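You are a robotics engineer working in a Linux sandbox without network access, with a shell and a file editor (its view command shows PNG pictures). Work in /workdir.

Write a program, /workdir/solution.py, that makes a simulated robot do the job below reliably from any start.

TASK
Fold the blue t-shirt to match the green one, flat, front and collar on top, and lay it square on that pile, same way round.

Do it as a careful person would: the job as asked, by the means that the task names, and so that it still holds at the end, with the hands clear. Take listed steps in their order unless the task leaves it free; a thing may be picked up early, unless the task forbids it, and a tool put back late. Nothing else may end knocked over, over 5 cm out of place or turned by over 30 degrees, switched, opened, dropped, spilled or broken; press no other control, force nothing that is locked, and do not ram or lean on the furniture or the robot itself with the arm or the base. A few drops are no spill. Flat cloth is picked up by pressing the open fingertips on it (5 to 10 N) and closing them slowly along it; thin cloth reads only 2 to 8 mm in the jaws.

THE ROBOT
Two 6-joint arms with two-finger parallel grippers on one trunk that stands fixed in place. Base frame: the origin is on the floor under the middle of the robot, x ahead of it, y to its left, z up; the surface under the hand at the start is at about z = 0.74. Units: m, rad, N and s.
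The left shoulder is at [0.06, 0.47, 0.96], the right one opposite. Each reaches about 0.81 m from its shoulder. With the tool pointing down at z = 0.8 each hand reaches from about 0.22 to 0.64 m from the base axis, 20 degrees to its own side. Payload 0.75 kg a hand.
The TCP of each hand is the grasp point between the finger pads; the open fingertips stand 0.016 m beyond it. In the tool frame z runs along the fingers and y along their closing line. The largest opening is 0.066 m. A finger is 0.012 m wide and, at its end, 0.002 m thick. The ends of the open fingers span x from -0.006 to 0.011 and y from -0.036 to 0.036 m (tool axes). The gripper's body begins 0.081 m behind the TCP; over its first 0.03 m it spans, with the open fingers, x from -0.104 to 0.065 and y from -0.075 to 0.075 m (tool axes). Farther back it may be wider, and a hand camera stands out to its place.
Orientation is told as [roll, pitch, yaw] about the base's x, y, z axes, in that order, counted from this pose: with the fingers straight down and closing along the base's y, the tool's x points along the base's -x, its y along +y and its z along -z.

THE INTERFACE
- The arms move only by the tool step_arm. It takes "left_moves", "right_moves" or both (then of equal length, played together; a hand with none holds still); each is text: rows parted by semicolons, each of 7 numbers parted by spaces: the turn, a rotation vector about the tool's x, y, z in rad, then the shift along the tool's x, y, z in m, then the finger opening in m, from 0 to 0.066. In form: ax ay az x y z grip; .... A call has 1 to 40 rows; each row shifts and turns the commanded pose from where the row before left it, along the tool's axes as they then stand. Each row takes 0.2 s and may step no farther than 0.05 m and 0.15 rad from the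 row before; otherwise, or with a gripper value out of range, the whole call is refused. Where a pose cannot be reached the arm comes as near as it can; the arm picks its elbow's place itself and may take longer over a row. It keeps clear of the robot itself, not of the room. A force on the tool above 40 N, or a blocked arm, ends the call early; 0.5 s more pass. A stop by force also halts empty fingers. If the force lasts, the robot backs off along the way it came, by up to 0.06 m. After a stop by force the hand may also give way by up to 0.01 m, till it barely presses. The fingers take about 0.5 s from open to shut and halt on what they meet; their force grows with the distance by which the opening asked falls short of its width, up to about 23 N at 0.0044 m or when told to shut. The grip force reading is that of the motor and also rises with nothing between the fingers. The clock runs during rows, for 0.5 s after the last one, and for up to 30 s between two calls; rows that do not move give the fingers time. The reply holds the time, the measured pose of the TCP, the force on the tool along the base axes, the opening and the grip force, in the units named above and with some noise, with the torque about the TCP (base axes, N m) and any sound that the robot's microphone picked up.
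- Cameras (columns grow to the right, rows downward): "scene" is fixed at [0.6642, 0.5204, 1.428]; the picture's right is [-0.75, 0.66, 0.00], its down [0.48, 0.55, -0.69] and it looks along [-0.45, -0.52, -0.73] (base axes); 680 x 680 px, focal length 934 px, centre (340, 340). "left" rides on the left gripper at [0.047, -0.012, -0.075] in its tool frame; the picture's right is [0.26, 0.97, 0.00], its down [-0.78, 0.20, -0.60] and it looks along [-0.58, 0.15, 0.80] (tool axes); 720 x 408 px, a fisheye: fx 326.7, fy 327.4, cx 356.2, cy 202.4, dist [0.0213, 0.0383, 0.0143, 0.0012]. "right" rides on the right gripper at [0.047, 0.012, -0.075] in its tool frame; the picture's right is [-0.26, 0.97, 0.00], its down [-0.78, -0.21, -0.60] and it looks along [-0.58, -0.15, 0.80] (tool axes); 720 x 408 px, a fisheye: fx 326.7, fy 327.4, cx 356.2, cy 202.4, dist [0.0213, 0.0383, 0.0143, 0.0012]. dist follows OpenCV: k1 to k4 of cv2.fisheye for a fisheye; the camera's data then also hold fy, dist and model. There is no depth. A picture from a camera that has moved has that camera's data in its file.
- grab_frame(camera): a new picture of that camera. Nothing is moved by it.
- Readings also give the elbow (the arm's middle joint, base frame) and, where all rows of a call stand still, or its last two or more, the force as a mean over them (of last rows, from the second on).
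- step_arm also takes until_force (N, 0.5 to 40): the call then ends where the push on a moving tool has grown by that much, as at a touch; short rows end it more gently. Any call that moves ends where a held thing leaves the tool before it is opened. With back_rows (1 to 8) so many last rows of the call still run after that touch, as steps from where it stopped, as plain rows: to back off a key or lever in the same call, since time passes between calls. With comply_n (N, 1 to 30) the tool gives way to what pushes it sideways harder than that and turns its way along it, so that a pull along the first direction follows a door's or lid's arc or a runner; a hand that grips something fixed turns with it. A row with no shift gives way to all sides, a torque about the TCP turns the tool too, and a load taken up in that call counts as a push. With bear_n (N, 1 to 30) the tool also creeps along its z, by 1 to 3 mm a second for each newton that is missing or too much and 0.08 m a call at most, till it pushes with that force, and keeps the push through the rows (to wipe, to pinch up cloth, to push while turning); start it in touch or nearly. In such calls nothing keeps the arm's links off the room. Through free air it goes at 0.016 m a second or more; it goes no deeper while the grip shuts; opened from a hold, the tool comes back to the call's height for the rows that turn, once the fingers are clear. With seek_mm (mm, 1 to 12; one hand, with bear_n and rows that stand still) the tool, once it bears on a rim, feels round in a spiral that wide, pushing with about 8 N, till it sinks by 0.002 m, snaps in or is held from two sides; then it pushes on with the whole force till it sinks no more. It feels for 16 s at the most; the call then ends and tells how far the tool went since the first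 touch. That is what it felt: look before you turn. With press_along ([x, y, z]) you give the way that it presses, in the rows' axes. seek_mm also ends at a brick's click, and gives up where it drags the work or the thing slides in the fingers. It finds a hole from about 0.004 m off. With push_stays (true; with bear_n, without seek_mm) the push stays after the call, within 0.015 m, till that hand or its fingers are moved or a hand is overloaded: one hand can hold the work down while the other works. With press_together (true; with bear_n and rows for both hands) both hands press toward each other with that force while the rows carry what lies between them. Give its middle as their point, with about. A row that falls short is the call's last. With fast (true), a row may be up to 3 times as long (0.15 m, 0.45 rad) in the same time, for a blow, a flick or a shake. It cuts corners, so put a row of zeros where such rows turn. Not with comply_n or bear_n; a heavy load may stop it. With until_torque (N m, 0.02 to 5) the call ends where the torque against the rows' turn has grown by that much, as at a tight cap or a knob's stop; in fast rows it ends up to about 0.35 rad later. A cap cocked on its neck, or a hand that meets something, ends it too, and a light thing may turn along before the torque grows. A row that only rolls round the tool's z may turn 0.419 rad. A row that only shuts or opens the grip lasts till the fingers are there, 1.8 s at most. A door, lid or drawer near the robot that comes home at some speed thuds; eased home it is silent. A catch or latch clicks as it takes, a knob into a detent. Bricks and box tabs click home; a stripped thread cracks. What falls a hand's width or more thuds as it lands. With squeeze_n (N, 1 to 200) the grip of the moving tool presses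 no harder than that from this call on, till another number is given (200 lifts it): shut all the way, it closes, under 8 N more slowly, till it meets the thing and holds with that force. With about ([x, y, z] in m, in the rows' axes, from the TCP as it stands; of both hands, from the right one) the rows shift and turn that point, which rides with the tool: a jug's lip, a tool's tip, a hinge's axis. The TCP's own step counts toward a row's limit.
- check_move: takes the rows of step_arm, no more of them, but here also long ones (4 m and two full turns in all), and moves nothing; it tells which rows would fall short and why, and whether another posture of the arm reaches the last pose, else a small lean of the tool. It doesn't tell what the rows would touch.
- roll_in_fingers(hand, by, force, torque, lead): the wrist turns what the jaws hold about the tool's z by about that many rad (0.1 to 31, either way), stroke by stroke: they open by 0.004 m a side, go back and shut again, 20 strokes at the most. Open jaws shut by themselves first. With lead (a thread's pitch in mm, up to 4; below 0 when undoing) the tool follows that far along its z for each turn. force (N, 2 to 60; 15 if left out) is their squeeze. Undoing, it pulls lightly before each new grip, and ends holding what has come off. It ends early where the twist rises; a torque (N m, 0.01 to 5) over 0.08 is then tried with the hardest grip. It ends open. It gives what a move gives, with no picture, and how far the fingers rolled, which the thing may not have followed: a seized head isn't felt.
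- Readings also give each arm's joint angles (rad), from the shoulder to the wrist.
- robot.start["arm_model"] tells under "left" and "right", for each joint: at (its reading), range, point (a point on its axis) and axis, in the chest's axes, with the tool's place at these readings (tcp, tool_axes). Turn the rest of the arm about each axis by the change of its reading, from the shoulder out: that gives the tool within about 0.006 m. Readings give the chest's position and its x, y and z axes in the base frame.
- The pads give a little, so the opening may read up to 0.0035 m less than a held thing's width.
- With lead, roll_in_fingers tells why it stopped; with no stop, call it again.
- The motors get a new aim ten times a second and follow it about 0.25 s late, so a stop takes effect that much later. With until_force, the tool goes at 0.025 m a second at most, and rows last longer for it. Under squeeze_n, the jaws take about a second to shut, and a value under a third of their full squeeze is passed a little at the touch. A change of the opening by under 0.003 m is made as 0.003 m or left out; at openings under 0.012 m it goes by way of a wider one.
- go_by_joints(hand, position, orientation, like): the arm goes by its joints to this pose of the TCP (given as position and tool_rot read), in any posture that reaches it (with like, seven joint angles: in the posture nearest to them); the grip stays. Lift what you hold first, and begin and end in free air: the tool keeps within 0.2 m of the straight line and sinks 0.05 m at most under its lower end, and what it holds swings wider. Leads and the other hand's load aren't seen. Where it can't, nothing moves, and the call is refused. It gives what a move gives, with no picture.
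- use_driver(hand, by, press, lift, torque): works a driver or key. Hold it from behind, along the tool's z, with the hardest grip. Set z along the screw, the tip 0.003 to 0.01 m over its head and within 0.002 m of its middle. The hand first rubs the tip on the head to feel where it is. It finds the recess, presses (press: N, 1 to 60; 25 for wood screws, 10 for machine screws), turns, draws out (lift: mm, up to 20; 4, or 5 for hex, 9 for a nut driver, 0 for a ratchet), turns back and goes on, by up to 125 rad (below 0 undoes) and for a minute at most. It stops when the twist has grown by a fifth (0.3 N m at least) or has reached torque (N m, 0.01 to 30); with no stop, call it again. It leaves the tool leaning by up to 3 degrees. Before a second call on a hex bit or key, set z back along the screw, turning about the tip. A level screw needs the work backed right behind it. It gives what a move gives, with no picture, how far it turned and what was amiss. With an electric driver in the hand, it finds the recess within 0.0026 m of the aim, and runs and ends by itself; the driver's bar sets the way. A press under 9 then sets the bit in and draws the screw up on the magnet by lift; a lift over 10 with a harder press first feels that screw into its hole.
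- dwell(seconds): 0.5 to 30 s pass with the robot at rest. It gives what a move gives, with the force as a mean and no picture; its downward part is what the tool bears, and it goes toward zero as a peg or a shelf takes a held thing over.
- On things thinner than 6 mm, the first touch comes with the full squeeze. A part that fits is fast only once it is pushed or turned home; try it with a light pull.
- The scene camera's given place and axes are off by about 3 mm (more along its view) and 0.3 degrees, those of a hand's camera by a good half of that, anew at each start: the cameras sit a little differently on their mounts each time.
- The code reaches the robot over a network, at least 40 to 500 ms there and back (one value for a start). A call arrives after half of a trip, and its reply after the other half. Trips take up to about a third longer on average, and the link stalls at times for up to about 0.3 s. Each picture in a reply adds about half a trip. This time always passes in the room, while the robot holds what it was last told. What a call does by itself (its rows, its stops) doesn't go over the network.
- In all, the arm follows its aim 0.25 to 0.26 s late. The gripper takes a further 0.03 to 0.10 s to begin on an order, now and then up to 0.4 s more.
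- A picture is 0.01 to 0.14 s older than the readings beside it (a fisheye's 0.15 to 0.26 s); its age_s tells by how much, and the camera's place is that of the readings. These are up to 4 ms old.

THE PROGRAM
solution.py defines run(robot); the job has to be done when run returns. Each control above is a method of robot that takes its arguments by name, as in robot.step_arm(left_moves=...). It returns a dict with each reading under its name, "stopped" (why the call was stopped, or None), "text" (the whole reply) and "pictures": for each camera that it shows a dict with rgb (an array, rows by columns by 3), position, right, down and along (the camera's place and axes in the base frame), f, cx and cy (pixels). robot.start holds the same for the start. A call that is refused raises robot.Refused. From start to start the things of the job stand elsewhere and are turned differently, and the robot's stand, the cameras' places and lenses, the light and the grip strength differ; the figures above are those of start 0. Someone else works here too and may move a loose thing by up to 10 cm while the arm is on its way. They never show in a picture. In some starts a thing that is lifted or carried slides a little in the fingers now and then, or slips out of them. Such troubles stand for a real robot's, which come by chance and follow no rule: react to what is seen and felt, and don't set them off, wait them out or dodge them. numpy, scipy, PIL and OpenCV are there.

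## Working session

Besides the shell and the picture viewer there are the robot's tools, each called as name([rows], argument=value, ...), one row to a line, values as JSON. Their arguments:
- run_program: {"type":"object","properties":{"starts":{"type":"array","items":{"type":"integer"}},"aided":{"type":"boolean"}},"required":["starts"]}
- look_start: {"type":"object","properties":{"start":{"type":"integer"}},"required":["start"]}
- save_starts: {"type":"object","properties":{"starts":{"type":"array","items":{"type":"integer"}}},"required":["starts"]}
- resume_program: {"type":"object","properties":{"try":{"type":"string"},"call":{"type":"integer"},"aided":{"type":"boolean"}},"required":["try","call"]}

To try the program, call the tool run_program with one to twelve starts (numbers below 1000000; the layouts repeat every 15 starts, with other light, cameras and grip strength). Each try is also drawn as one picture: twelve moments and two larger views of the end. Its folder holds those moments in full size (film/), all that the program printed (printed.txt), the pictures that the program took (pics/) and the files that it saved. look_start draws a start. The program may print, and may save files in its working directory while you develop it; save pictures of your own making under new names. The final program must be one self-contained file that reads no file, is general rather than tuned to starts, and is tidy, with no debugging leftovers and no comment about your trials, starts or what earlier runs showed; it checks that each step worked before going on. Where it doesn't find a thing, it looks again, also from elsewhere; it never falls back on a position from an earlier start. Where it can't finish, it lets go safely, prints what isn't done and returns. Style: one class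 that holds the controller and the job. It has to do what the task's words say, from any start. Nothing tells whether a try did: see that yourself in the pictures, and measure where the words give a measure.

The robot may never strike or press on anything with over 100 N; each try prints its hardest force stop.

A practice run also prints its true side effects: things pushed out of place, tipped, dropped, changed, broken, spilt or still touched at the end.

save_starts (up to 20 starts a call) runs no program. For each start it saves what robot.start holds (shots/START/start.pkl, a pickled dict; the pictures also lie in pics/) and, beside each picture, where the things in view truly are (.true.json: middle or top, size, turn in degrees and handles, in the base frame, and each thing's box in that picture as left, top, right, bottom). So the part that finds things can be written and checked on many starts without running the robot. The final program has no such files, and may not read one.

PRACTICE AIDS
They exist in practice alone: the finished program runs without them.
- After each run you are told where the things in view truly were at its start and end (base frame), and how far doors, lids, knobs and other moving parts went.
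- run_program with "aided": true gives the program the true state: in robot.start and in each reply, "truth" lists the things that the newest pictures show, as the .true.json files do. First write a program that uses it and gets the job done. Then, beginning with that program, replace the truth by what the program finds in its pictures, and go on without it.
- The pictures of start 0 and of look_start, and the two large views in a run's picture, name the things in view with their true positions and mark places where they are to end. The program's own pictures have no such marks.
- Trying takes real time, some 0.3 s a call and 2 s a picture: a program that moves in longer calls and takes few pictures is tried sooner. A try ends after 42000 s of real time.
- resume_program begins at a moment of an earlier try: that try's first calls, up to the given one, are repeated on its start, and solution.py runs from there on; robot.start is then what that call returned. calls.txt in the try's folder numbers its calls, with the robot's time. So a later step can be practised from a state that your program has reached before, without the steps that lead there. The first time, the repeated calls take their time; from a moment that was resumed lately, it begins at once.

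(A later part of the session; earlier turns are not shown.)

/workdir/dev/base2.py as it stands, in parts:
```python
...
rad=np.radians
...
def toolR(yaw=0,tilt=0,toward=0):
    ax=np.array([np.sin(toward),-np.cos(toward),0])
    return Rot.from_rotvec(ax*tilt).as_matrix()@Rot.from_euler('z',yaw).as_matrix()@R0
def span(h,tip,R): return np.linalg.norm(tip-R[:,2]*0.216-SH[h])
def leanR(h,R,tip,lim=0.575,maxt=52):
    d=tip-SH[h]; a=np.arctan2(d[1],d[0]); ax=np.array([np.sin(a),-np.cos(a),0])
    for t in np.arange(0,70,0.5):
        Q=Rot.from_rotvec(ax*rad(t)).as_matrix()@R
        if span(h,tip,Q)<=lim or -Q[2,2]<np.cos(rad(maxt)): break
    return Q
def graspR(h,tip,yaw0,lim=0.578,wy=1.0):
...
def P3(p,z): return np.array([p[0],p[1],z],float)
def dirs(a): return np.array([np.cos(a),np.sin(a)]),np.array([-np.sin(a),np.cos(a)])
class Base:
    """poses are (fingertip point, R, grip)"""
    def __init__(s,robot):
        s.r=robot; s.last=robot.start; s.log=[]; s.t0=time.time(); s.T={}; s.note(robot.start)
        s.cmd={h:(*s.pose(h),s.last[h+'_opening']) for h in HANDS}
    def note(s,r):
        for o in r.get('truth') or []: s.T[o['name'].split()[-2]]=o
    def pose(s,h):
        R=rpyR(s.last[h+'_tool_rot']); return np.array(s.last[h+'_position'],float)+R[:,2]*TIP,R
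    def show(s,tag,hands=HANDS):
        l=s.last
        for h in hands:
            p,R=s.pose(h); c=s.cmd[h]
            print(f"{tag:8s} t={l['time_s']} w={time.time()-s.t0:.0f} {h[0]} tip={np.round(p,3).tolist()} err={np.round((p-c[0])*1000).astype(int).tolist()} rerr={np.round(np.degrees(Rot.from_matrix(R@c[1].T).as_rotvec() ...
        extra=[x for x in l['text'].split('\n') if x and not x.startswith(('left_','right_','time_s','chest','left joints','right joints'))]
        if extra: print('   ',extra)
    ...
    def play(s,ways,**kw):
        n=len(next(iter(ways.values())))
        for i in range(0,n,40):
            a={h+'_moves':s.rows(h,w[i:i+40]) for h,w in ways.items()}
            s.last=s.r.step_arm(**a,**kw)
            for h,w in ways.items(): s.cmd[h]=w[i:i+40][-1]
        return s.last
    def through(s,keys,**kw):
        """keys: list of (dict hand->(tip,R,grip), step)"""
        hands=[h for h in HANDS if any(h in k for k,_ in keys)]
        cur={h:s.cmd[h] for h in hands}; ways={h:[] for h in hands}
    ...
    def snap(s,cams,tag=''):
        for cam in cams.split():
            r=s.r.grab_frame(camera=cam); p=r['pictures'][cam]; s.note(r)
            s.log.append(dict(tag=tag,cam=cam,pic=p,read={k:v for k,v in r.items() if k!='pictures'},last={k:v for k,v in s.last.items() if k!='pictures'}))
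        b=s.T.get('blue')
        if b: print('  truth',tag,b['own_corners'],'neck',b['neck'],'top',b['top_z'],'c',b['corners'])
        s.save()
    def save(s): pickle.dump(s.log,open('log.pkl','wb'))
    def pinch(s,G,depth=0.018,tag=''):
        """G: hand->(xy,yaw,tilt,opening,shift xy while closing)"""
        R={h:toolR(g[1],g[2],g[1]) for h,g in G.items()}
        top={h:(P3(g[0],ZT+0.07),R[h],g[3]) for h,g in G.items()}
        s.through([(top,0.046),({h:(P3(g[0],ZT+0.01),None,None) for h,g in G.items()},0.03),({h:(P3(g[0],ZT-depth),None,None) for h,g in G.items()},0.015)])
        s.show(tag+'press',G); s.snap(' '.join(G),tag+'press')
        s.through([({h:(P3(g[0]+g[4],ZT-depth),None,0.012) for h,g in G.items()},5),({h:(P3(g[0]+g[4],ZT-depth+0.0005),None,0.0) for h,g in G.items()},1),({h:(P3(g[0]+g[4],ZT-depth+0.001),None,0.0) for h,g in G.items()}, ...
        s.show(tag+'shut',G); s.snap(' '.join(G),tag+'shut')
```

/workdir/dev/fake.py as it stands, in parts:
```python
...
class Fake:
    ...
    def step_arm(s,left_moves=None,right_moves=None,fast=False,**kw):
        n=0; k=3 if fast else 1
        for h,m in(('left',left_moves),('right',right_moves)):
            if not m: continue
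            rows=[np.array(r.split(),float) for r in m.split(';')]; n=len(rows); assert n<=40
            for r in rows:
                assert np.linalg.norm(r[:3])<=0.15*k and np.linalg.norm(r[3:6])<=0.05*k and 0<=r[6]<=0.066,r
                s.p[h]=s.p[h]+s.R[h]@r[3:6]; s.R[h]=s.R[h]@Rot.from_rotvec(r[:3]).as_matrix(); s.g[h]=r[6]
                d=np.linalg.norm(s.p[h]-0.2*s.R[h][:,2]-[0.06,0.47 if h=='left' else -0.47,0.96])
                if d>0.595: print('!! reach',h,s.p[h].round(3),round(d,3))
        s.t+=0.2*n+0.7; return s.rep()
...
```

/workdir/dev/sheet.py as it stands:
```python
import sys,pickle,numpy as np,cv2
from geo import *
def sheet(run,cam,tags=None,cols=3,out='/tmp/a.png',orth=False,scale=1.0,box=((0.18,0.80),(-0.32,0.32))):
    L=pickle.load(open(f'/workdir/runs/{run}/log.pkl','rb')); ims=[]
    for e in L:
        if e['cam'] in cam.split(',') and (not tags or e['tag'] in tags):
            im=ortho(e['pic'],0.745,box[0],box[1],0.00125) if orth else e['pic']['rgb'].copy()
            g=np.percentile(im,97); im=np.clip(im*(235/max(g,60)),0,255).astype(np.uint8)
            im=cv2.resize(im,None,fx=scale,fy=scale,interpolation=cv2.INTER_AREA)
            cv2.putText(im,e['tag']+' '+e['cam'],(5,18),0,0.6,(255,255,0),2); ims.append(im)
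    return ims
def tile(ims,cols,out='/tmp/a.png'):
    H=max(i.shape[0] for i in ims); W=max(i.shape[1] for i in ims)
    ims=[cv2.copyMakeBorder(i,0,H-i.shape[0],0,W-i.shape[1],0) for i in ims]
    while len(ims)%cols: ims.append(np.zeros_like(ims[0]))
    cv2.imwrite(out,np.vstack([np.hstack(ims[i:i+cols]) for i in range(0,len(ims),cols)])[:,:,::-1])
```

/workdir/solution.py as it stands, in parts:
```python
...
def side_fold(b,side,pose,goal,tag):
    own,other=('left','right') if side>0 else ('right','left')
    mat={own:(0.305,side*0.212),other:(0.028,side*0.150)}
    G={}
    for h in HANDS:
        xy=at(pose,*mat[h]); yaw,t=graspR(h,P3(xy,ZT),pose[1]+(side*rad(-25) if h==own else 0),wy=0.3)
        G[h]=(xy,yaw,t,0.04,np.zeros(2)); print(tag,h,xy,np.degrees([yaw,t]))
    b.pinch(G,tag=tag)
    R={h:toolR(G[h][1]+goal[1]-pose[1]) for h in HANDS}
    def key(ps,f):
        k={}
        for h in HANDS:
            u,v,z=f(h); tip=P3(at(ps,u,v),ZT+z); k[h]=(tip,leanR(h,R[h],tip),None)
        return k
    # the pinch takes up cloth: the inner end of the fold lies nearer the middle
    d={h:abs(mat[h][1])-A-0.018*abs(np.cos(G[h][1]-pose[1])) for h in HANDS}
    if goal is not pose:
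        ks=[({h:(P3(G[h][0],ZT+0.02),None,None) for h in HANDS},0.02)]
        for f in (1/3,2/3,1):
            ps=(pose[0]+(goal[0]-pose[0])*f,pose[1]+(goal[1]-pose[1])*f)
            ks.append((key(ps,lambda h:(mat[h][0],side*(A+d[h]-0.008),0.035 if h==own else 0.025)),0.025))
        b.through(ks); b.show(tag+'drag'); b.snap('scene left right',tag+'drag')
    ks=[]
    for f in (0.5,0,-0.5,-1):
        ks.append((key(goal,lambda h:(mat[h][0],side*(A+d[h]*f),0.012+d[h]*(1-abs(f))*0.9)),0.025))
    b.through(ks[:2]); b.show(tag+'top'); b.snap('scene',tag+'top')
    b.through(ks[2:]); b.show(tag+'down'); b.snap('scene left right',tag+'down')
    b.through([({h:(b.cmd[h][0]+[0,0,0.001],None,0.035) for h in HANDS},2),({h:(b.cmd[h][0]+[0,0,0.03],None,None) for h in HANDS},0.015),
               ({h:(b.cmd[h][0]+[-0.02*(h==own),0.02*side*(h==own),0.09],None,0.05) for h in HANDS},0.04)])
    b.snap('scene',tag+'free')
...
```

View /tmp/a.png

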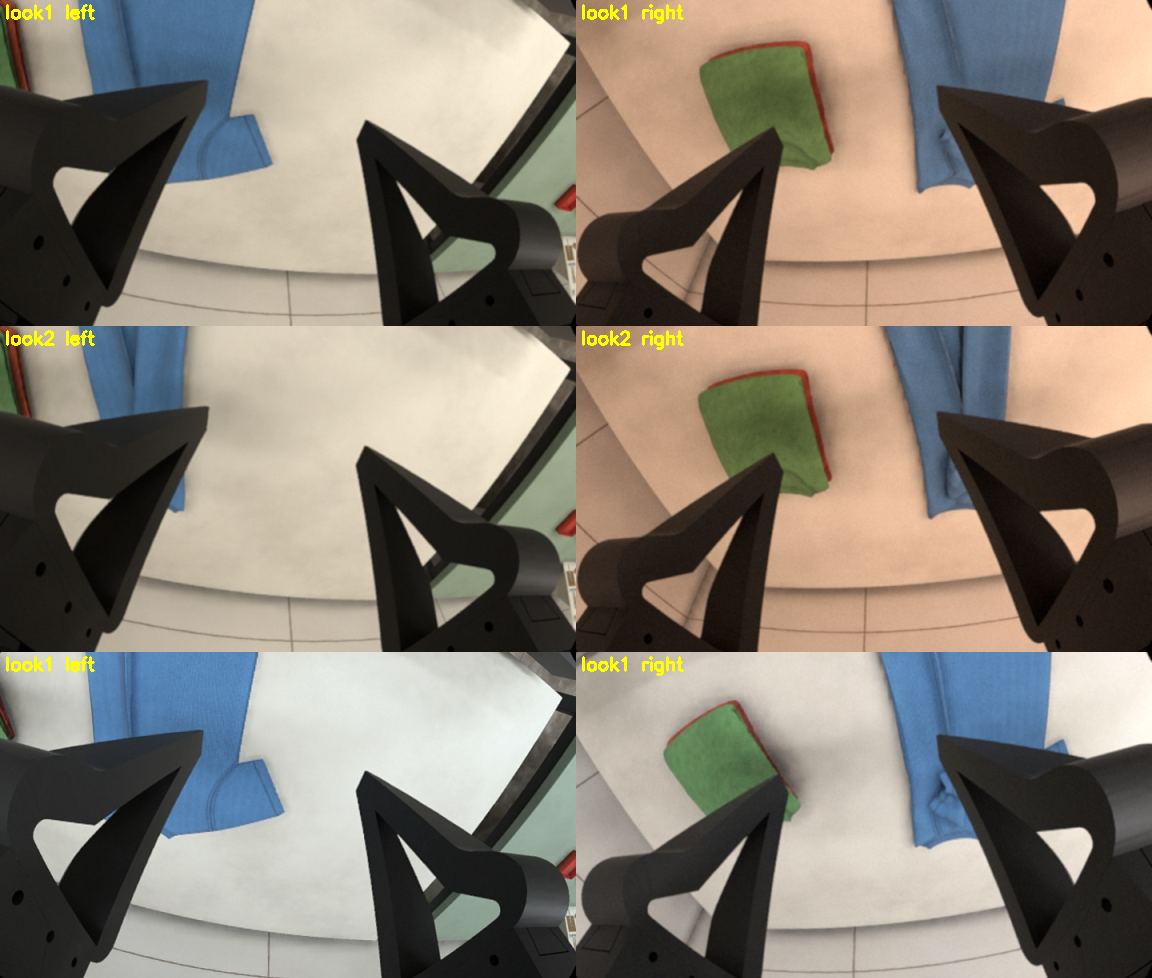

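```bash
cd /workdir/dev; python3 - <<'EOF'
s=open('base2.py').read()
s=s.replace("class Base:","LOG=open('log.txt','w')\ndef print(*a,**k): LOG.write(' '.join(str(x) for x in a)+'\\n'); LOG.flush()\nclass Base:")
s=s.replace("""            for h,w in ways.items(): s.cmd[h]=w[i:i+40][-1]
""","""            for h,w in ways.items():
                s.cmd[h]=w[i:i+40][-1]
                if s.last['stopped'] or h+' hand out of reach' in s.last['text']:
                    s.show('SHORT',[h]); s.cmd[h]=(*s.pose(h),s.cmd[h][2])
""")
s=s[:s.index("    def pinch(")]
s+='''    def pinch(s,G,depth=0.011,tag='',two=False):
        """G: hand->(xy,R,opening)"""
        s.through([({h:(P3(g[0],ZT+0.08),g[1],g[2]) for h,g in G.items()},0.046),({h:(P3(g[0],ZT+0.01),None,None) for h,g in G.items()},0.035),({h:(P3(g[0],ZT-depth),None,None) for h,g in G.items()},0.012)])
        s.show(tag+'press',G); s.snap(' '.join(G),tag+'press')
        ks=[({h:(None,None,0.0) for h in G},1)]
        if two: ks.insert(0,({h:(None,None,0.016) for h in G},1))
        s.through(ks)
        s.show(tag+'shut',G); s.snap(' '.join(G),tag+'shut')
'''
open('base3.py','w').write(s)
EOF
cat > e3.py <<'EOF'
def shirt_pose(b):
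    c=np.array(b.T['blue']['own_corners'])[:,:2]; h=(c[0]+c[1])/2; d=np.array(b.T['blue']['neck'])[:2]-h
    a=np.arctan2(d[1],d[0]); return h-0.004*dirs(a)[0],a
def at(pose,u,v): U,V=dirs(pose[1]); return pose[0]+u*U+v*V
def side_fold(b,side,pose,goal,tag,V):
    A=V['A']; own,other=('left','right') if side>0 else ('right','left'); w=0.036; D=V['D']
    if side>0 and V['cuff']: I={own:(0.2935+0.5*0.025,side*(0.2335-0.866*0.025))}; y0={own:30*side}
    else: I={own:(0.340-0.26*D,side*(0.258-0.966*D))}; y0={own:-15*side}
    I[other]=(0.707*D,side*(0.1665-0.707*D)); y0[other]=45*side
    G={}; Y={}
    for h in HANDS:
        p=at(pose,*I[h]); yaw=pose[1]+rad(y0[h])
        for _ in range(2):
            xy=p+side*dirs(yaw)[1]*(w/2+0.001); yaw,t=graspR(h,P3(xy,ZT),pose[1]+rad(y0[h]),wy=0.5)
        G[h]=(xy,toolR(yaw,t,yaw),w); Y[h]=yaw; print(tag,h,xy,np.degrees([yaw-pose[1],t]))
    b.pinch(G,tag=tag,two=V['two'])
    def key(ps,f):
        k={}
        for h in HANDS:
            u,v,z=f(h); tip=P3(at(ps,u,v),ZT+z); k[h]=(tip,leanR(h,toolR(Y[h]+ps[1]-pose[1]),tip),None)
        return k
    d={h:abs(I[h][1])-A for h in HANDS}
    hz={own:0.07 if side<0 else 0.035,other:0.025}; sh={own:0.02 if side<0 else 0.007,other:0.006}
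    now=(pose[0]+side*dirs(pose[1])[1]*0.014,pose[1]); ks=[]
    for f in (0.15,0.5,1):
        ps=(now[0]+(goal[0]-now[0])*f,now[1]+(goal[1]-now[1])*f)
        ks.append((key(ps,lambda h:(I[h][0],side*(A+d[h]-sh[h]),hz[h]*min(1,0.5+f)+0.017)),0.03))
    b.through(ks); b.show(tag+'drag'); b.snap('scene',tag+'drag')
    ks=[]
    for f,sag in ((0.45,0.02),(0,0.02),(-0.5,0.008),(-1,0)):
        ks.append((key(goal,lambda h:(I[h][0],side*(A+d[h]*f),max(hz[h]*(f>0),d[h]*(1-abs(f))*0.85)+sag+(f<0)*(0.016 if h==own else 0.010))),0.03))
    b.through(ks); b.show(tag+'down'); b.snap('scene left right',tag+'down')
    b.through([({h:(None,None,0.03) for h in HANDS},1),({h:(b.cmd[h][0]+[0,0,0.06],None,None) for h in HANDS},0.03),(LOOK,0.046)])
    b.show(tag+'look'); b.snap('scene left right',tag+'look')
def near_edge(b):
    c=np.array(b.T['blue']['corners'])[:,:2]; n=np.array(b.T['blue']['neck'])[:2]
    c=c[np.argsort(-np.linalg.norm(c-n,axis=1))[:2]]; c=c[np.argsort(-c[:,1])]; m=c.mean(0)
    return m,np.arctan2(*(n-m)[::-1]),np.linalg.norm(c[0]-c[1]),np.linalg.norm(n-m)
def hem_fold(b,V):
    m,a,W,L=near_edge(b); print('strip',m,np.degrees(a),W,L); n=np.array(b.T['blue']['neck'])[:2]
    pose=(n-0.439*dirs(a)[0],a); w=0.04; S={'left':1,'right':-1}; v=V['hv']; u0=V['hu']
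    G={h:(at(pose,u0-w/2,S[h]*v),toolR(a-S[h]*rad(90),rad(24),a-S[h]*rad(90)),w) for h in HANDS}
    b.pinch(G,tag='H',two=V['two'])
    pose=(at(pose,-w/2+0.003,0),a); uf=0.2125; d=uf-u0; ks=[]
    for f,sag in ((0.75,0.02),(0.4,0.02),(0,0.02),(-0.4,0.01),(-0.8,0),(-1,0)):
        k={}
        for h in HANDS:
            tip=P3(at(pose,uf-d*f,S[h]*v),ZT+d*(1-abs(f))*0.85+sag+(0.035*min(1,-f*2) if f<0 else 0.01))
            y=a-S[h]*rad(90-V['hy']*(1-f)/2); k[h]=(tip,leanR(h,toolR(y,rad(24),y),tip),None)
        ks.append((k,0.035))
    b.through(ks[:3]); b.show('Htop'); b.snap('scene','Htop')
    b.through(ks[3:]); b.show('Hdown'); b.snap('scene left right','Hdown')
    b.through([({h:(None,None,0.035) for h in HANDS},1),({h:(b.cmd[h][0]+[0,0,0.07],None,None) for h in HANDS},0.03),(LOOK,0.046)])
    b.show('Hlook'); b.snap('scene left right','Hlook')
def transfer(b,V):
    m,a,W,L=near_edge(b); print('packet',m,np.degrees(a),W,L); h='right'; w=V['tw']
    pose=(m,a); xy=at(pose,w/2-0.010,0); y=a+rad(90)
    for t in range(0,45):
        R=Rot.from_rotvec(np.r_[-dirs(a)[1],0]*rad(V['tt'])).as_matrix()@toolR(y,rad(t),y)
        if span(h,P3(xy,ZT),R)<0.575: break
    b.through([({'left':(np.array([0.42,0.25,1.0]),toolR(rad(-80),rad(45),rad(-80)),0.066),h:(P3(xy,0.86),leanR(h,R,P3(xy,0.86)),w)},0.046)])
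    b.pinch({h:(xy,R,w)},tag='T',depth=0.011-w/2*np.sin(rad(V['tt'])),two=V['two']); b.snap('left scene','Tshut')
    g=b.T['green']; pa=rad(g['yaw']+90); pile=(np.array(g['centre'][:2])-0.1145*dirs(pa)[0],pa); top=0.782
    t1=P3(xy+[0.0,-0.01],ZT+0.10); t2=np.array([0.44,-0.10,1.055])
    b.through([({h:(t1,leanR(h,toolR(y),t1),None)},0.03),({h:(t2,leanR(h,toolR(y),t2),None)},0.035)]); b.show('Tup',[h]); b.snap('scene left right','Tup')
    def K(u,z,tilt,yaw=pa-rad(90)):
        tip=P3(at(pile,u,0),top+z); return {h:(tip,leanR(h,toolR(yaw,rad(tilt),pa),tip,maxt=65),None)}
    first=K(V['u0'],0.255,V['tilt']); mid=(t2+first[h][0])/2; mid[2]=1.055
    b.through([({h:(mid,leanR(h,toolR((y+pa-rad(90))/2),mid),None)},0.04),(first,0.04),({'left':(np.array([0.46,0.05,1.02]),toolR(rad(-80),rad(50),rad(-80)),0.066)},0.046)])
    b.show('Tover'); b.snap('scene left right','Tover')
    b.through([(K(V['u0']*0.75,0.15,V['tilt']),0.025)]); b.snap('scene left','Tmid')
    b.through([(K(0.075,0.075,V['tilt']),0.025),(K(0.025,0.02,V['tilt']),0.02)]); b.show('Tdown',[h]); b.snap('scene left right','Tdown')
    p,R,_=b.cmd[h]
    b.through([({h:(None,None,0.04)},1),({h:(p-R[:,2]*0.05+[0,0,0.01],None,None)},0.02),({h:(p-R[:,2]*0.05+[0,0,0.10],None,None)},0.04),({h:(P3(at(pile,0.12,0),1.03),toolR(pa,rad(5),pa),0.066)},0.046)])
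    b.show('Tend',[h]); b.snap('scene left right','Tend'); print(b.T)
LOOK={'left':(np.array([0.40,0.17,1.0]),toolR(rad(-20)),0.066),'right':(np.array([0.40,-0.13,1.0]),toolR(rad(20)),0.066)}
BASE=dict(A=0.091,D=0.03,cuff=False,two=False,hv=0.068,hu=0.03,hy=0,tw=0.055,tt=0,u0=0.2,tilt=35,pre=False)
VARS={0.2262:{}, 0.3821:dict(two=True,tw=0.066,tt=12), 0.2256:dict(cuff=True,tw=0.045,tilt=20), 0.3554:dict(hy=35,tw=0.055,tt=20,tilt=45),
      0.2633:dict(cuff=True,D=0.025,hy=35,u0=0.24,tilt=20), 0.245:dict(pre=True,two=True,hu=0.036), 0.4006:dict(D=0.036,tw=0.066,u0=0.16,tilt=45), 0.3826:dict(A=0.087,hv=0.06,tt=12)}
def run(robot):
    b=Base(robot); b.show('start'); V={**BASE,**VARS[robot.start['left_position'][1]]}; print(V)
    pose=shirt_pose(b)
    if V['pre']:
        goal=(np.array([0.25,pose[0][1]-0.03]),-0.1); M={'left':(0.14,0.11),'right':(0.14,-0.11)}
        def k(ps,z): return {h:(P3(at(ps,*M[h]),ZT+z),leanR(h,toolR(rad(-50 if h=='left' else 50)),P3(at(ps,*M[h]),ZT+z)),0.0) for h in HANDS}
        b.through([(k(pose,0.06),0.046),(k(pose,-0.010),0.025)]); b.show('pre0')
        b.through([(k(goal,-0.006),0.02)]); b.show('pre1'); b.snap('scene','pre1')
        b.through([(k(goal,0.08),0.04)]); b.snap('scene','pre2'); pose=shirt_pose(b); print('pre',goal,pose)
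    side_fold(b,-1,pose,(np.array([0.272,-0.005]),rad(-6)),'R',V)
    c=np.array(b.T['blue']['own_corners'])[:,:2]; n=np.array(b.T['blue']['neck'])[:2]
    a=np.arctan2(*(n-c[1])[::-1])+np.arctan2(0.1665,0.435); pose=(n-0.439*dirs(a)[0],a); print('pose',pose[0],np.degrees(a))
    side_fold(b,1,pose,(np.array([0.272,max(0.02,pose[0][1]+0.025)]),rad(0)),'L',V)
    hem_fold(b,V); transfer(b,V)
EOF
cat base3.py e3.py > ../solution.py
python3 - <<'EOF'
s=open('/workdir/dev/fake.py').read()
s=s.replace("if d>0.595: print(","if d>0.595 and s.t<float(__import__('os').environ.get('TMAX',1e9)): print(")
open('/workdir/dev/fake.py','w').write(s)
EOF
TMAX=12 python3 fake.py 12 0 1 3 2 8 13 4; grep -E '^R (l|r)|Tend' log.txt | cut -c1-100
```

```text
R left [ 0.29093569 -0.06713669] [-45.   2.]
R right [ 0.62877186 -0.12323745] [15. 25.]
Tend     t=73.3 w=0 r tip=[0.519, -0.313, 1.03] err=[0, 0, 0] rerr=[0.0, 0.0, -0.0] F=[-0.8, 0.3, -0
  truth Tend [[0.288, -0.075, 0.742], [0.256, 0.256, 0.742], [0.591, 0.374, 0.742], [0.641, -0.128, 
R left [0.27288876 0.05007363] [-45.   0.]
R right [ 0.58798991 -0.08739015] [30. 21.]
Tend     t=75.1 w=0 r tip=[0.504, -0.255, 1.03] err=[0, 0, 0] rerr=[-0.0, 0.0, 0.0] F=[-0.2, 0.3, 0.
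  truth Tend [[0.268, 0.043, 0.742], [0.319, 0.372, 0.742], [0.675, 0.403, 0.743], [0.596, -0.095, 0
R left [ 0.33311704 -0.08978641] [-55.  13.]
R right [ 0.67632793 -0.11090995] [15. 40.]
Tend     t=73.7 w=0 r tip=[0.577, -0.361, 1.03] err=[0, 0, 0] rerr=[-0.0, -0.0, -0.0] F=[0.1, -0.2, 
  truth Tend [[0.332, -0.099, 0.742], [0.266, 0.227, 0.742], [0.588, 0.38, 0.743], [0.689, -0.114, 0
R left [0.19715975 0.0403775 ] [-45.   0.]
R right [ 0.5198423  -0.07008019] [15. 10.]
Tend     t=74.7 w=0 r tip=[0.462, -0.267, 1.03] err=[0, 0, 0] rerr=[-0.0, 0.0, -0.0] F=[0.4, 0.6, 0.
  truth Tend [[0.193, 0.033, 0.742], [0.215, 0.365, 0.742], [0.566, 0.428, 0.743], [0.533, -0.076, 0
R left [0.25102871 0.00295357] [-45.   0.]
R right [ 0.53975411 -0.18783943] [15.  0.]
Tend     t=73.1 w=0 r tip=[0.416, -0.403, 1.03] err=[0, 0, 0] rerr=[0.0, -0.0, -0.0] F=[0.4, -0.9, -
  truth Tend [[0.25, -0.001, 0.742], [0.354, 0.315, 0.742], [0.71, 0.287, 0.743], [0.552, -0.192, 0.
R left [0.30133974 0.01802219] [-45.   0.]
R right [ 0.64089683 -0.04307101] [30. 43.]
Tend     t=81.1 w=0 r tip=[0.405, -0.335, 1.03] err=[0, 0, 0] rerr=[-0.0, 0.0, -0.0] F=[0.3, 0.5, -0
  truth Tend [[0.298, 0.01, 0.742], [0.273, 0.342, 0.742], [0.612, 0.453, 0.743], [0.65, -0.05, 0.74
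R left [0.22622764 0.08572034] [-45.   0.]
R right [ 0.53964186 -0.04022737] [25. 20.]
Tend     t=75.1 w=0 r tip=[0.4, -0.258, 1.03] err=[0, 0, 0] rerr=[-0.0, -0.0, 0.0] F=[-0.6, 0.7, 0.1
  truth Tend [[0.217, 0.075, 0.742], [0.258, 0.405, 0.742], [0.612, 0.447, 0.743], [0.55, -0.053, 0.
R left [ 0.29321357 -0.06060259] [-45.   1.]
R right [ 0.63538779 -0.07465167] [15. 35.]
Tend     t=76.1 w=0 r tip=[0.383, -0.326, 1.03] err=[0, 0, 0] rerr=[0.0, 0.0, -0.0] F=[0.2, 0.9, 0.3
  truth Tend [[0.291, -0.069, 0.742], [0.219, 0.256, 0.742], [0.538, 0.416, 0.743], [0.648, -0.077, 
```

```bash
cd /workdir/dev; python3 - <<'EOF'
s=open('e3.py').read()
s=s.replace("goal=(np.array([0.25,pose[0][1]-0.03]),-0.1); M={'left':(0.14,0.11),'right':(0.14,-0.11)}",
"g=b.T['green']; ymax=g['centre'][1]+0.095*abs(np.sin(rad(g['yaw'])))+0.115*abs(np.cos(rad(g['yaw'])))\n        goal=(np.array([0.28,max(0.02,ymax+0.02+0.26+0.024)]),rad(-4)); M={'left':(0.2,0.11),'right':(0.2,-0.11)}")
s=s.replace("0.3554:dict(","0.3554:dict(pre=True,").replace("0.2633:dict(","0.2633:dict(pre=True,").replace("0.4006:dict(","0.4006:dict(pre=True,")
open('e3.py','w').write(s)
EOF
cat base3.py e3.py > ../solution.py; TMAX=8 python3 fake.py 3 2 8 13; grep -E '^pre ' log.txt
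```

```text
pre (array([0.28      , 0.17016222]), np.float64(-0.06981317007977318)) (array([0.20000894, 0.1992673 ]), np.float64(-0.06687472415861766))
pre (array([0.28, 0.02]), np.float64(-0.06981317007977318)) (array([0.29820435, 0.15826215]), np.float64(-0.3210222224059813))
pre (array([0.28      , 0.06795557]), np.float64(-0.06981317007977318)) (array([0.28151159, 0.17569568]), np.float64(0.07615302475874065))
pre (array([0.28      , 0.15150035]), np.float64(-0.06981317007977318)) (array([0.2335311 , 0.24049784]), np.float64(-0.12478381098702969))
```

run_program(starts=[12,0,1,3,2,8,13,4], aided=true)

```text
start 12: the program ran to its end; ended at 89 s after 74 calls; force stops 1, the hardest at 40 N; side effects: none; picture: runs/004_start12/film.png
truly, at the start (base frame, m): blue t-shirt middle [0.502, 0.112, 0.742], its own corners (two of the hem, then the upper outer ends) [[0.288, -0.075, 0.742], [0.256, 0.256, 0.742], [0.591, 0.374, 0.742], [0.641, -0.128, 0.743]], the middle of its top edge [0.704, 0.132, 0.742], 100% lying open; folded green t-shirt middle [0.514, -0.313, 0.771], turned -92.0 degrees; folded red t-shirt middle [0.513, -0.324, 0.75], turned -95.0 degrees
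truly, at the end (base frame, m): blue t-shirt middle [0.516, -0.288, 0.807], its own corners (two of the hem, then the upper outer ends) [[0.494, -0.264, 0.783], [0.573, -0.314, 0.783], [0.638, -0.337, 0.754], [0.549, -0.314, 0.812]], the middle of its top edge [0.615, -0.276, 0.791], 24% lying open; folded green t-shirt middle [0.514, -0.313, 0.771], turned -92.0 degrees; folded red t-shirt middle [0.513, -0.324, 0.75], turned -95.0 degrees

start 0: the program ran to its end; ended at 78 s after 74 calls; force stops 2, the hardest at 53 N; side effects: none; picture: runs/004_start0/film.png
truly, at the start (base frame, m): blue t-shirt middle [0.522, 0.172, 0.742], its own corners (two of the hem, then the upper outer ends) [[0.268, 0.043, 0.742], [0.319, 0.372, 0.742], [0.675, 0.403, 0.743], [0.596, -0.095, 0.743]], the middle of its top edge [0.722, 0.141, 0.742], 100% lying open; folded green t-shirt middle [0.499, -0.256, 0.771], turned -83.0 degrees; folded red t-shirt middle [0.501, -0.26, 0.75], turned -85.0 degrees
truly, at the end (base frame, m): blue t-shirt middle [0.508, -0.233, 0.801], its own corners (two of the hem, then the upper outer ends) [[0.542, -0.154, 0.782], [0.555, -0.258, 0.783], [0.654, -0.281, 0.749], [0.523, -0.256, 0.799]], the middle of its top edge [0.584, -0.195, 0.783], 27% lying open; folded green t-shirt middle [0.499, -0.256, 0.771], turned -83.0 degrees; folded red t-shirt middle [0.501, -0.26, 0.75], turned -85.0 degrees

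start 1: the program ran to its end; ended at 83 s after 74 calls; force stops 0; side effects: none; picture: runs/004_start1/film.png
truly, at the start (base frame, m): blue t-shirt middle [0.526, 0.11, 0.742], its own corners (two of the hem, then the upper outer ends) [[0.332, -0.099, 0.742], [0.266, 0.227, 0.742], [0.588, 0.38, 0.743], [0.689, -0.114, 0.743]], the middle of its top edge [0.725, 0.151, 0.742], 100% lying open; folded green t-shirt middle [0.572, -0.359, 0.771], turned -112.0 degrees; folded red t-shirt middle [0.566, -0.362, 0.75], turned -114.0 degrees
truly, at the end (base frame, m): blue t-shirt middle [0.581, -0.343, 0.803], its own corners (two of the hem, then the upper outer ends) [[0.629, -0.297, 0.793], [0.606, -0.397, 0.783], [0.682, -0.416, 0.777], [0.596, -0.391, 0.809]], the middle of its top edge [0.631, -0.349, 0.783], 27% lying open; folded green t-shirt middle [0.572, -0.359, 0.771], turned -112.0 degrees; folded red t-shirt middle [0.566, -0.362, 0.75], turned -114.0 degrees

start 3: the program ran to its end; ended at 83 s after 79 calls; force stops 0; side effects: none; picture: runs/004_start3/film.png
truly, at the start (base frame, m): blue t-shirt middle [0.435, 0.184, 0.742], its own corners (two of the hem, then the upper outer ends) [[0.193, 0.033, 0.742], [0.215, 0.365, 0.742], [0.566, 0.428, 0.743], [0.533, -0.076, 0.743]], the middle of its top edge [0.637, 0.17, 0.742], 100% lying open; folded green t-shirt middle [0.457, -0.265, 0.771], turned -112.0 degrees; folded red t-shirt middle [0.451, -0.268, 0.75], turned -115.0 degrees
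truly, at the end (base frame, m): blue t-shirt middle [0.563, -0.283, 0.791], its own corners (two of the hem, then the upper outer ends) [[0.527, -0.179, 0.753], [0.46, -0.313, 0.783], [0.569, -0.232, 0.827], [0.565, -0.305, 0.809]], the middle of its top edge [0.551, -0.274, 0.783], 22% lying open; folded green t-shirt middle [0.457, -0.265, 0.771], turned -112.0 degrees; folded red t-shirt middle [0.451, -0.268, 0.75], turned -115.0 degrees

start 2: the program ran to its end; ended at 88 s after 79 calls; force stops 0; side effects: none; picture: runs/004_start2/film.png
truly, at the start (base frame, m): blue t-shirt middle [0.522, 0.084, 0.742], its own corners (two of the hem, then the upper outer ends) [[0.25, -0.001, 0.742], [0.354, 0.315, 0.742], [0.71, 0.287, 0.743], [0.552, -0.192, 0.743]], the middle of its top edge [0.714, 0.02, 0.742], 100% lying open; folded green t-shirt middle [0.411, -0.404, 0.771], turned -82.0 degrees; folded red t-shirt middle [0.413, -0.408, 0.75], turned -85.0 degrees
truly, at the end (base frame, m): blue t-shirt middle [0.39, -0.394, 0.802], its own corners (two of the hem, then the upper outer ends) [[0.422, -0.322, 0.794], [0.497, -0.47, 0.789], [0.439, -0.402, 0.788], [0.443, -0.428, 0.811]], the middle of its top edge [0.484, -0.381, 0.787], 26% lying open; folded green t-shirt middle [0.411, -0.404, 0.771], turned -82.0 degrees; folded red t-shirt middle [0.413, -0.408, 0.75], turned -85.0 degrees

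start 8: the program ran to its end; ended at 92 s after 79 calls; force stops 0; side effects: none; picture: runs/004_start8/film.png
truly, at the start (base frame, m): blue t-shirt middle [0.516, 0.193, 0.742], its own corners (two of the hem, then the upper outer ends) [[0.298, 0.01, 0.742], [0.273, 0.342, 0.742], [0.612, 0.453, 0.743], [0.65, -0.05, 0.743]], the middle of its top edge [0.718, 0.209, 0.742], 100% lying open; folded green t-shirt middle [0.4, -0.335, 0.771], turned -88.0 degrees; folded red t-shirt middle [0.4, -0.342, 0.75], turned -90.0 degrees
truly, at the end (base frame, m): blue t-shirt middle [0.403, -0.319, 0.804], its own corners (two of the hem, then the upper outer ends) [[0.432, -0.259, 0.783], [0.453, -0.367, 0.784], [0.422, -0.288, 0.785], [0.448, -0.329, 0.794]], the middle of its top edge [0.507, -0.277, 0.783], 24% lying open; folded green t-shirt middle [0.4, -0.335, 0.771], turned -88.0 degrees; folded red t-shirt middle [0.4, -0.342, 0.75], turned -90.0 degrees

start 13: the program ran to its end; ended at 99 s after 79 calls; force stops 0; side effects: none; picture: runs/004_start13/film.png
truly, at the start (base frame, m): blue t-shirt middle [0.467, 0.211, 0.742], its own corners (two of the hem, then the upper outer ends) [[0.217, 0.075, 0.742], [0.258, 0.405, 0.742], [0.612, 0.447, 0.743], [0.55, -0.053, 0.743]], the middle of its top edge [0.668, 0.186, 0.742], 100% lying open; folded green t-shirt middle [0.394, -0.259, 0.771], turned -84.0 degrees; folded red t-shirt middle [0.396, -0.264, 0.75], turned -87.0 degrees
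truly, at the end (base frame, m): blue t-shirt middle [0.385, -0.219, 0.811], its own corners (two of the hem, then the upper outer ends) [[0.35, -0.201, 0.783], [0.384, -0.237, 0.783], [0.438, -0.271, 0.783], [0.435, -0.219, 0.791]], the middle of its top edge [0.424, -0.18, 0.787], 22% lying open; folded green t-shirt middle [0.394, -0.259, 0.771], turned -84.0 degrees; folded red t-shirt middle [0.396, -0.264, 0.75], turned -87.0 degrees

start 4: the program ran to its end; ended at 107 s after 74 calls; force stops 0; side effects: none; picture: runs/004_start4/film.png
truly, at the start (base frame, m): blue t-shirt middle [0.481, 0.144, 0.742], its own corners (two of the hem, then the upper outer ends) [[0.291, -0.069, 0.742], [0.219, 0.256, 0.742], [0.538, 0.416, 0.743], [0.648, -0.077, 0.743]], the middle of its top edge [0.679, 0.188, 0.742], 100% lying open; folded green t-shirt middle [0.378, -0.325, 0.771], turned -99.0 degrees; folded red t-shirt middle [0.375, -0.339, 0.75], turned -101.0 degrees
truly, at the end (base frame, m): blue t-shirt middle [0.413, -0.328, 0.806], its own corners (two of the hem, then the upper outer ends) [[0.437, -0.281, 0.783], [0.433, -0.352, 0.783], [0.494, -0.397, 0.741], [0.445, -0.347, 0.795]], the middle of its top edge [0.458, -0.343, 0.783], 23% lying open; folded green t-shirt middle [0.378, -0.325, 0.771], turned -99.0 degrees; folded red t-shirt middle [0.375, -0.339, 0.75], turned -101.0 degrees
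```

```bash
cd /workdir/dev; python3 -c "
from sheet import *
S=[12,0,1,3,2,8,13,4]
ims=[]
for s in S:
    i=sheet(f'004_start{s}','right',['Tend'],scale=0.6)[0]; cv2.putText(i,str(s),(380,20),0,0.7,(255,0,0),2); ims.append(i)
tile(ims,4)
tile(sheet('004_start12','scene',['Rlook','Llook','Htop','Hlook','Tshut','Tup','Tover','Tend'],scale=0.62),4,'/tmp/b.png')
"; grep -h -A1 SHORT ../runs/004_*/log.txt | cut -c1-250
```

```text
SHORT    t=43.1 w=1316 l tip=[0.291, 0.084, 0.746] err=[12, -7, 17] rerr=[-1.9, -2.4, 0.1] F=[-1.78, 3.24, 18.55] o=0.016 g=0.6 stopped in row 1 (right hand): the force on the tool passed its limit at 53 N (the readings are from after the stop); the 
    ['stops so far: 1, the hardest at 53 N', 'stopped in row 1 (right hand): the force on the tool passed its limit at 53 N (the readings are from after the stop); the commanded pose is now the measured one']
SHORT    t=43.1 w=1316 r tip=[0.284, -0.037, 0.749] err=[5, 8, 20] rerr=[1.4, -3.0, 3.2] F=[-5.91, -20.13, 30.97] o=0.0377 g=0.1 stopped in row 1 (right hand): the force on the tool passed its limit at 53 N (the readings are from after the stop); the
    ['stops so far: 1, the hardest at 53 N', 'stopped in row 1 (right hand): the force on the tool passed its limit at 53 N (the readings are from after the stop); the commanded pose is now the measured one']
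--
SHORT    t=58.1 w=1651 r tip=[0.517, 0.025, 0.753] err=[6, -5, 18] rerr=[1.1, 0.8, -1.5] F=[-13.62, -16.94, 24.33] o=0.0585 g=0.0 stopped in row 1 (right hand): the force on the tool passed its limit at 40 N (the readings are from after the stop); th
    ['stops so far: 2, the hardest at 53 N', 'stopped in row 1 (right hand): the force on the tool passed its limit at 40 N (the readings are from after the stop); the commanded pose is now the measured one']
--
SHORT    t=72.2 w=2163 r tip=[0.435, -0.262, 0.832] err=[24, 4, 30] rerr=[0.6, 0.5, -0.3] F=[1.8, 1.5, -0.8] o=0.0037 g=23.0 
    ['right hand out of reach, approached as far as the arm can: row 8 (row 8: joint 6 at its end (1 is at the shoulder); short by 0.016 m and 0.0 rad)', 'stops so far: 2, the hardest at 53 N']
--
SHORT    t=43.0 w=1238 l tip=[0.285, 0.102, 0.745] err=[5, -5, 16] rerr=[-1.5, -1.2, -0.3] F=[-6.9, 19.07, 31.71] o=0.0023 g=30.1 stopped in row 1 (right hand): the force on the tool passed its limit at 40 N (the readings are from after the stop); th
    ['stops so far: 1, the hardest at 40 N', 'stopped in row 1 (right hand): the force on the tool passed its limit at 40 N (the readings are from after the stop); the commanded pose is now the measured one']
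SHORT    t=43.0 w=1238 r tip=[0.283, -0.024, 0.742] err=[2, 5, 13] rerr=[1.1, -0.7, 0.1] F=[-3.45, -9.15, 12.63] o=0.0328 g=0.4 stopped in row 1 (right hand): the force on the tool passed its limit at 40 N (the readings are from after the stop); the 
    ['stops so far: 1, the hardest at 40 N', 'stopped in row 1 (right hand): the force on the tool passed its limit at 40 N (the readings are from after the stop); the commanded pose is now the measured one']
--
SHORT    t=82.4 w=2458 r tip=[0.456, -0.312, 0.836] err=[32, -2, 34] rerr=[-0.6, 0.5, 1.2] F=[2.6, 1.2, 1.0] o=0.0053 g=4.4 
    ['right hand out of reach, approached as far as the arm can: row 7 (row 7: joint 6 at its end (1 is at the shoulder); short by 0.008 m and 0.0 rad)', 'stops so far: 1, the hardest at 40 N']
--
SHORT    t=89.4 w=2652 r tip=[0.404, -0.258, 0.945] err=[4, 0, 13] rerr=[1.0, -0.6, -0.1] F=[0.9, 0.7, 2.7] o=0.0068 g=17.5 
    ['right hand out of reach, approached as far as the arm can: row 5 (row 5: joint 6 at its end (1 is at the shoulder); short by 0.008 m and 0.0 rad)']
--
SHORT    t=91.4 w=2698 r tip=[0.402, -0.258, 0.943] err=[97, 10, 141] rerr=[1.0, -0.3, 0.2] F=[0.8, -0.1, 2.0] o=0.0068 g=18.1 
    ['right hand out of reach, approached as far as the arm can: row 1 (row 1: joint 6 at its end (1 is at the shoulder); short by 0.016 m and 0.0 rad)']
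--
SHORT    t=47.7 w=1326 r tip=[0.643, 0.006, 0.78] err=[-10, 6, 5] rerr=[-0.3, 1.0, 0.8] F=[-8.4, -5.2, 2.5] o=0.0019 g=32.8 
    ['right hand out of reach, approached as far as the arm can: row 8 (row 8: joint 2 at its end (1 is at the shoulder); short by 0.005 m and 0.017 rad)']
--
SHORT    t=75.8 w=2256 r tip=[0.513, -0.291, 0.984] err=[23, -13, 52] rerr=[1.0, -0.4, -0.7] F=[0.4, 1.1, 1.0] o=0.0062 g=7.5 
    ['right hand out of reach, approached as far as the arm can: row 3 (row 3: joint 6 at its end (1 is at the shoulder); short by 0.007 m and 0.0 rad)']
--
SHORT    t=77.0 w=2309 r tip=[0.512, -0.291, 0.981] err=[138, -59, 179] rerr=[0.8, -0.1, -0.5] F=[0.2, 0.6, 0.8] o=0.0062 g=7.0 
    ['right hand out of reach, approached as far as the arm can: row 1 (row 1: joint 6 at its end (1 is at the shoulder); short by 0.019 m and 0.0 rad)']
--
SHORT    t=97.6 w=2732 r tip=[0.375, -0.324, 0.896] err=[86, -13, 94] rerr=[0.8, 0.4, -0.1] F=[2.0, 1.3, 0.6] o=0.0064 g=6.7 
    ['right hand out of reach, approached as far as the arm can: row 3 (row 3: joint 6 at its end (1 is at the shoulder); short by 0.008 m and 0.0 rad)']
--
SHORT    t=85.5 w=2595 r tip=[0.369, -0.336, 0.862] err=[59, 2, 60] rerr=[0.7, 0.2, -0.3] F=[2.0, 2.5, 0.1] o=0.0049 g=21.8 
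    ['right hand out of reach, approached as far as the arm can: row 5 (row 5: joint 6 at its end (1 is at the shoulder); short by 0.009 m and 0.0 rad)']
```

View /tmp/a.png

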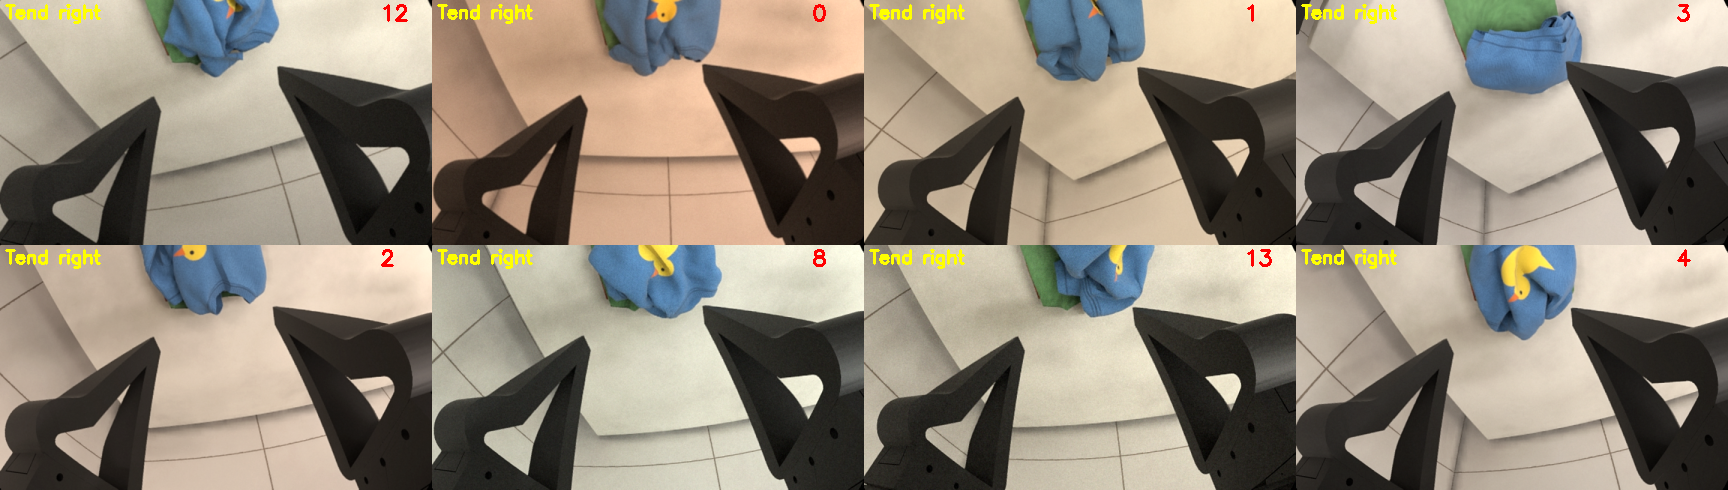

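View /tmp/b.png

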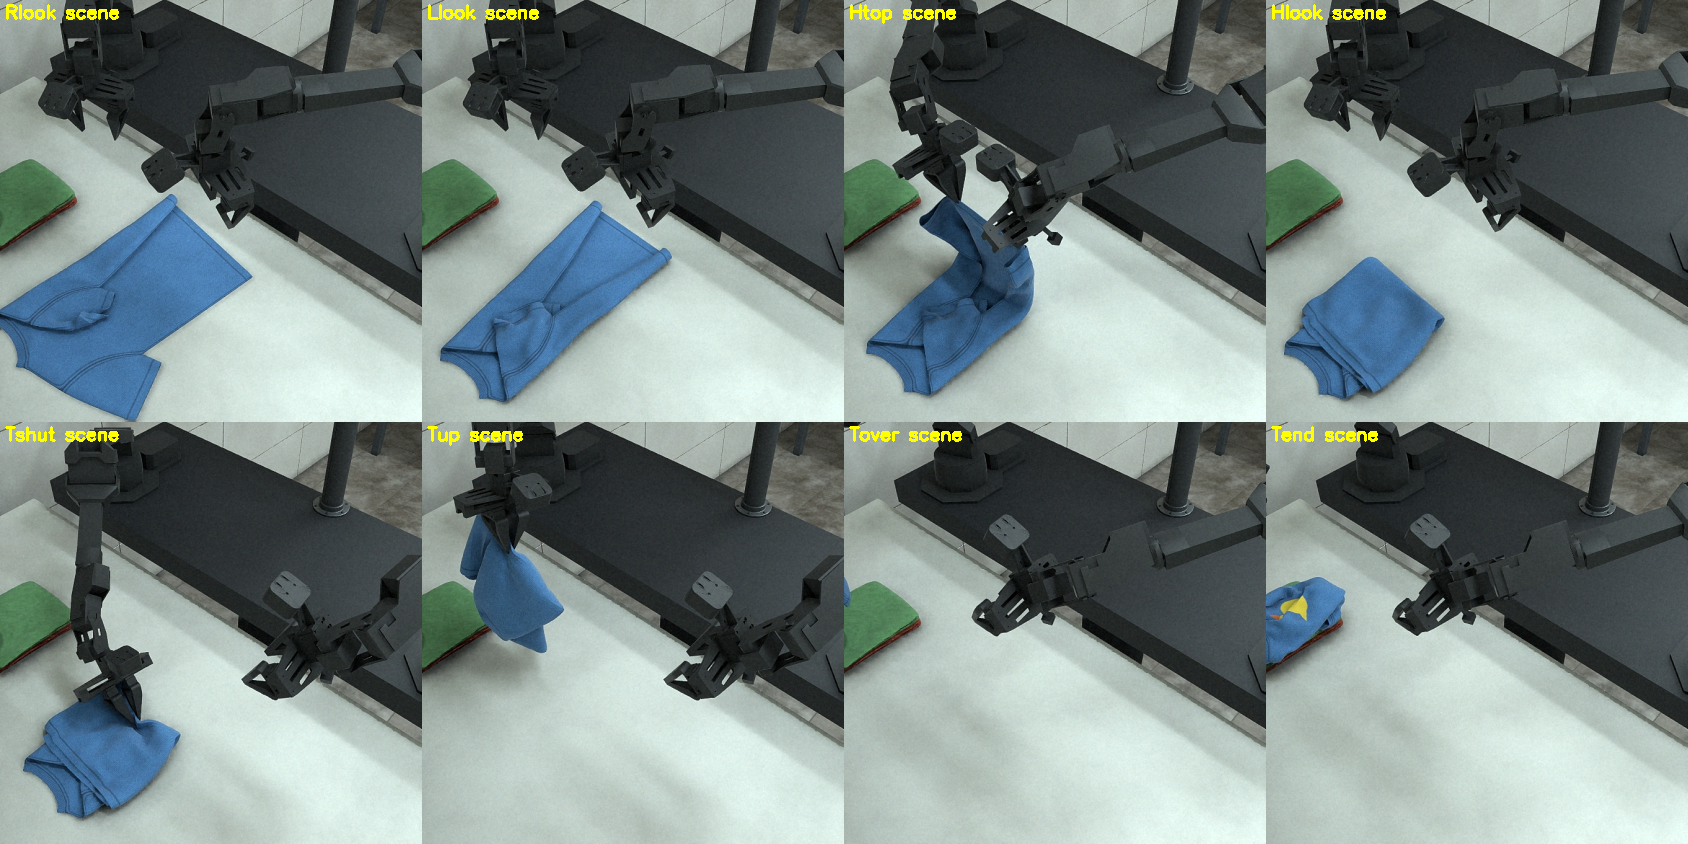

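```bash
cd /workdir/dev; python3 -c "
from sheet import *
S=[12,0,1,3,2,8,13,4]
ims=[]
for t in ['Llook','Hlook']:
  for s in S:
    i=sheet(f'004_start{s}','scene',[t],orth=True,scale=0.8,box=((0.22,0.78),(-0.16,0.19)))[0]; cv2.putText(i,str(s),(180,20),0,0.7,(255,0,0),2); ims.append(i)
tile(ims,8)
ims=[]
for s in [0,1,2,8]:
    ims+=sheet(f'004_start{s}','left',['Tshut','Tup','Tover','Tmid'],scale=0.6)[-4:]
tile(ims,4,'/tmp/b.png')
"
```

```text
(no output)
```

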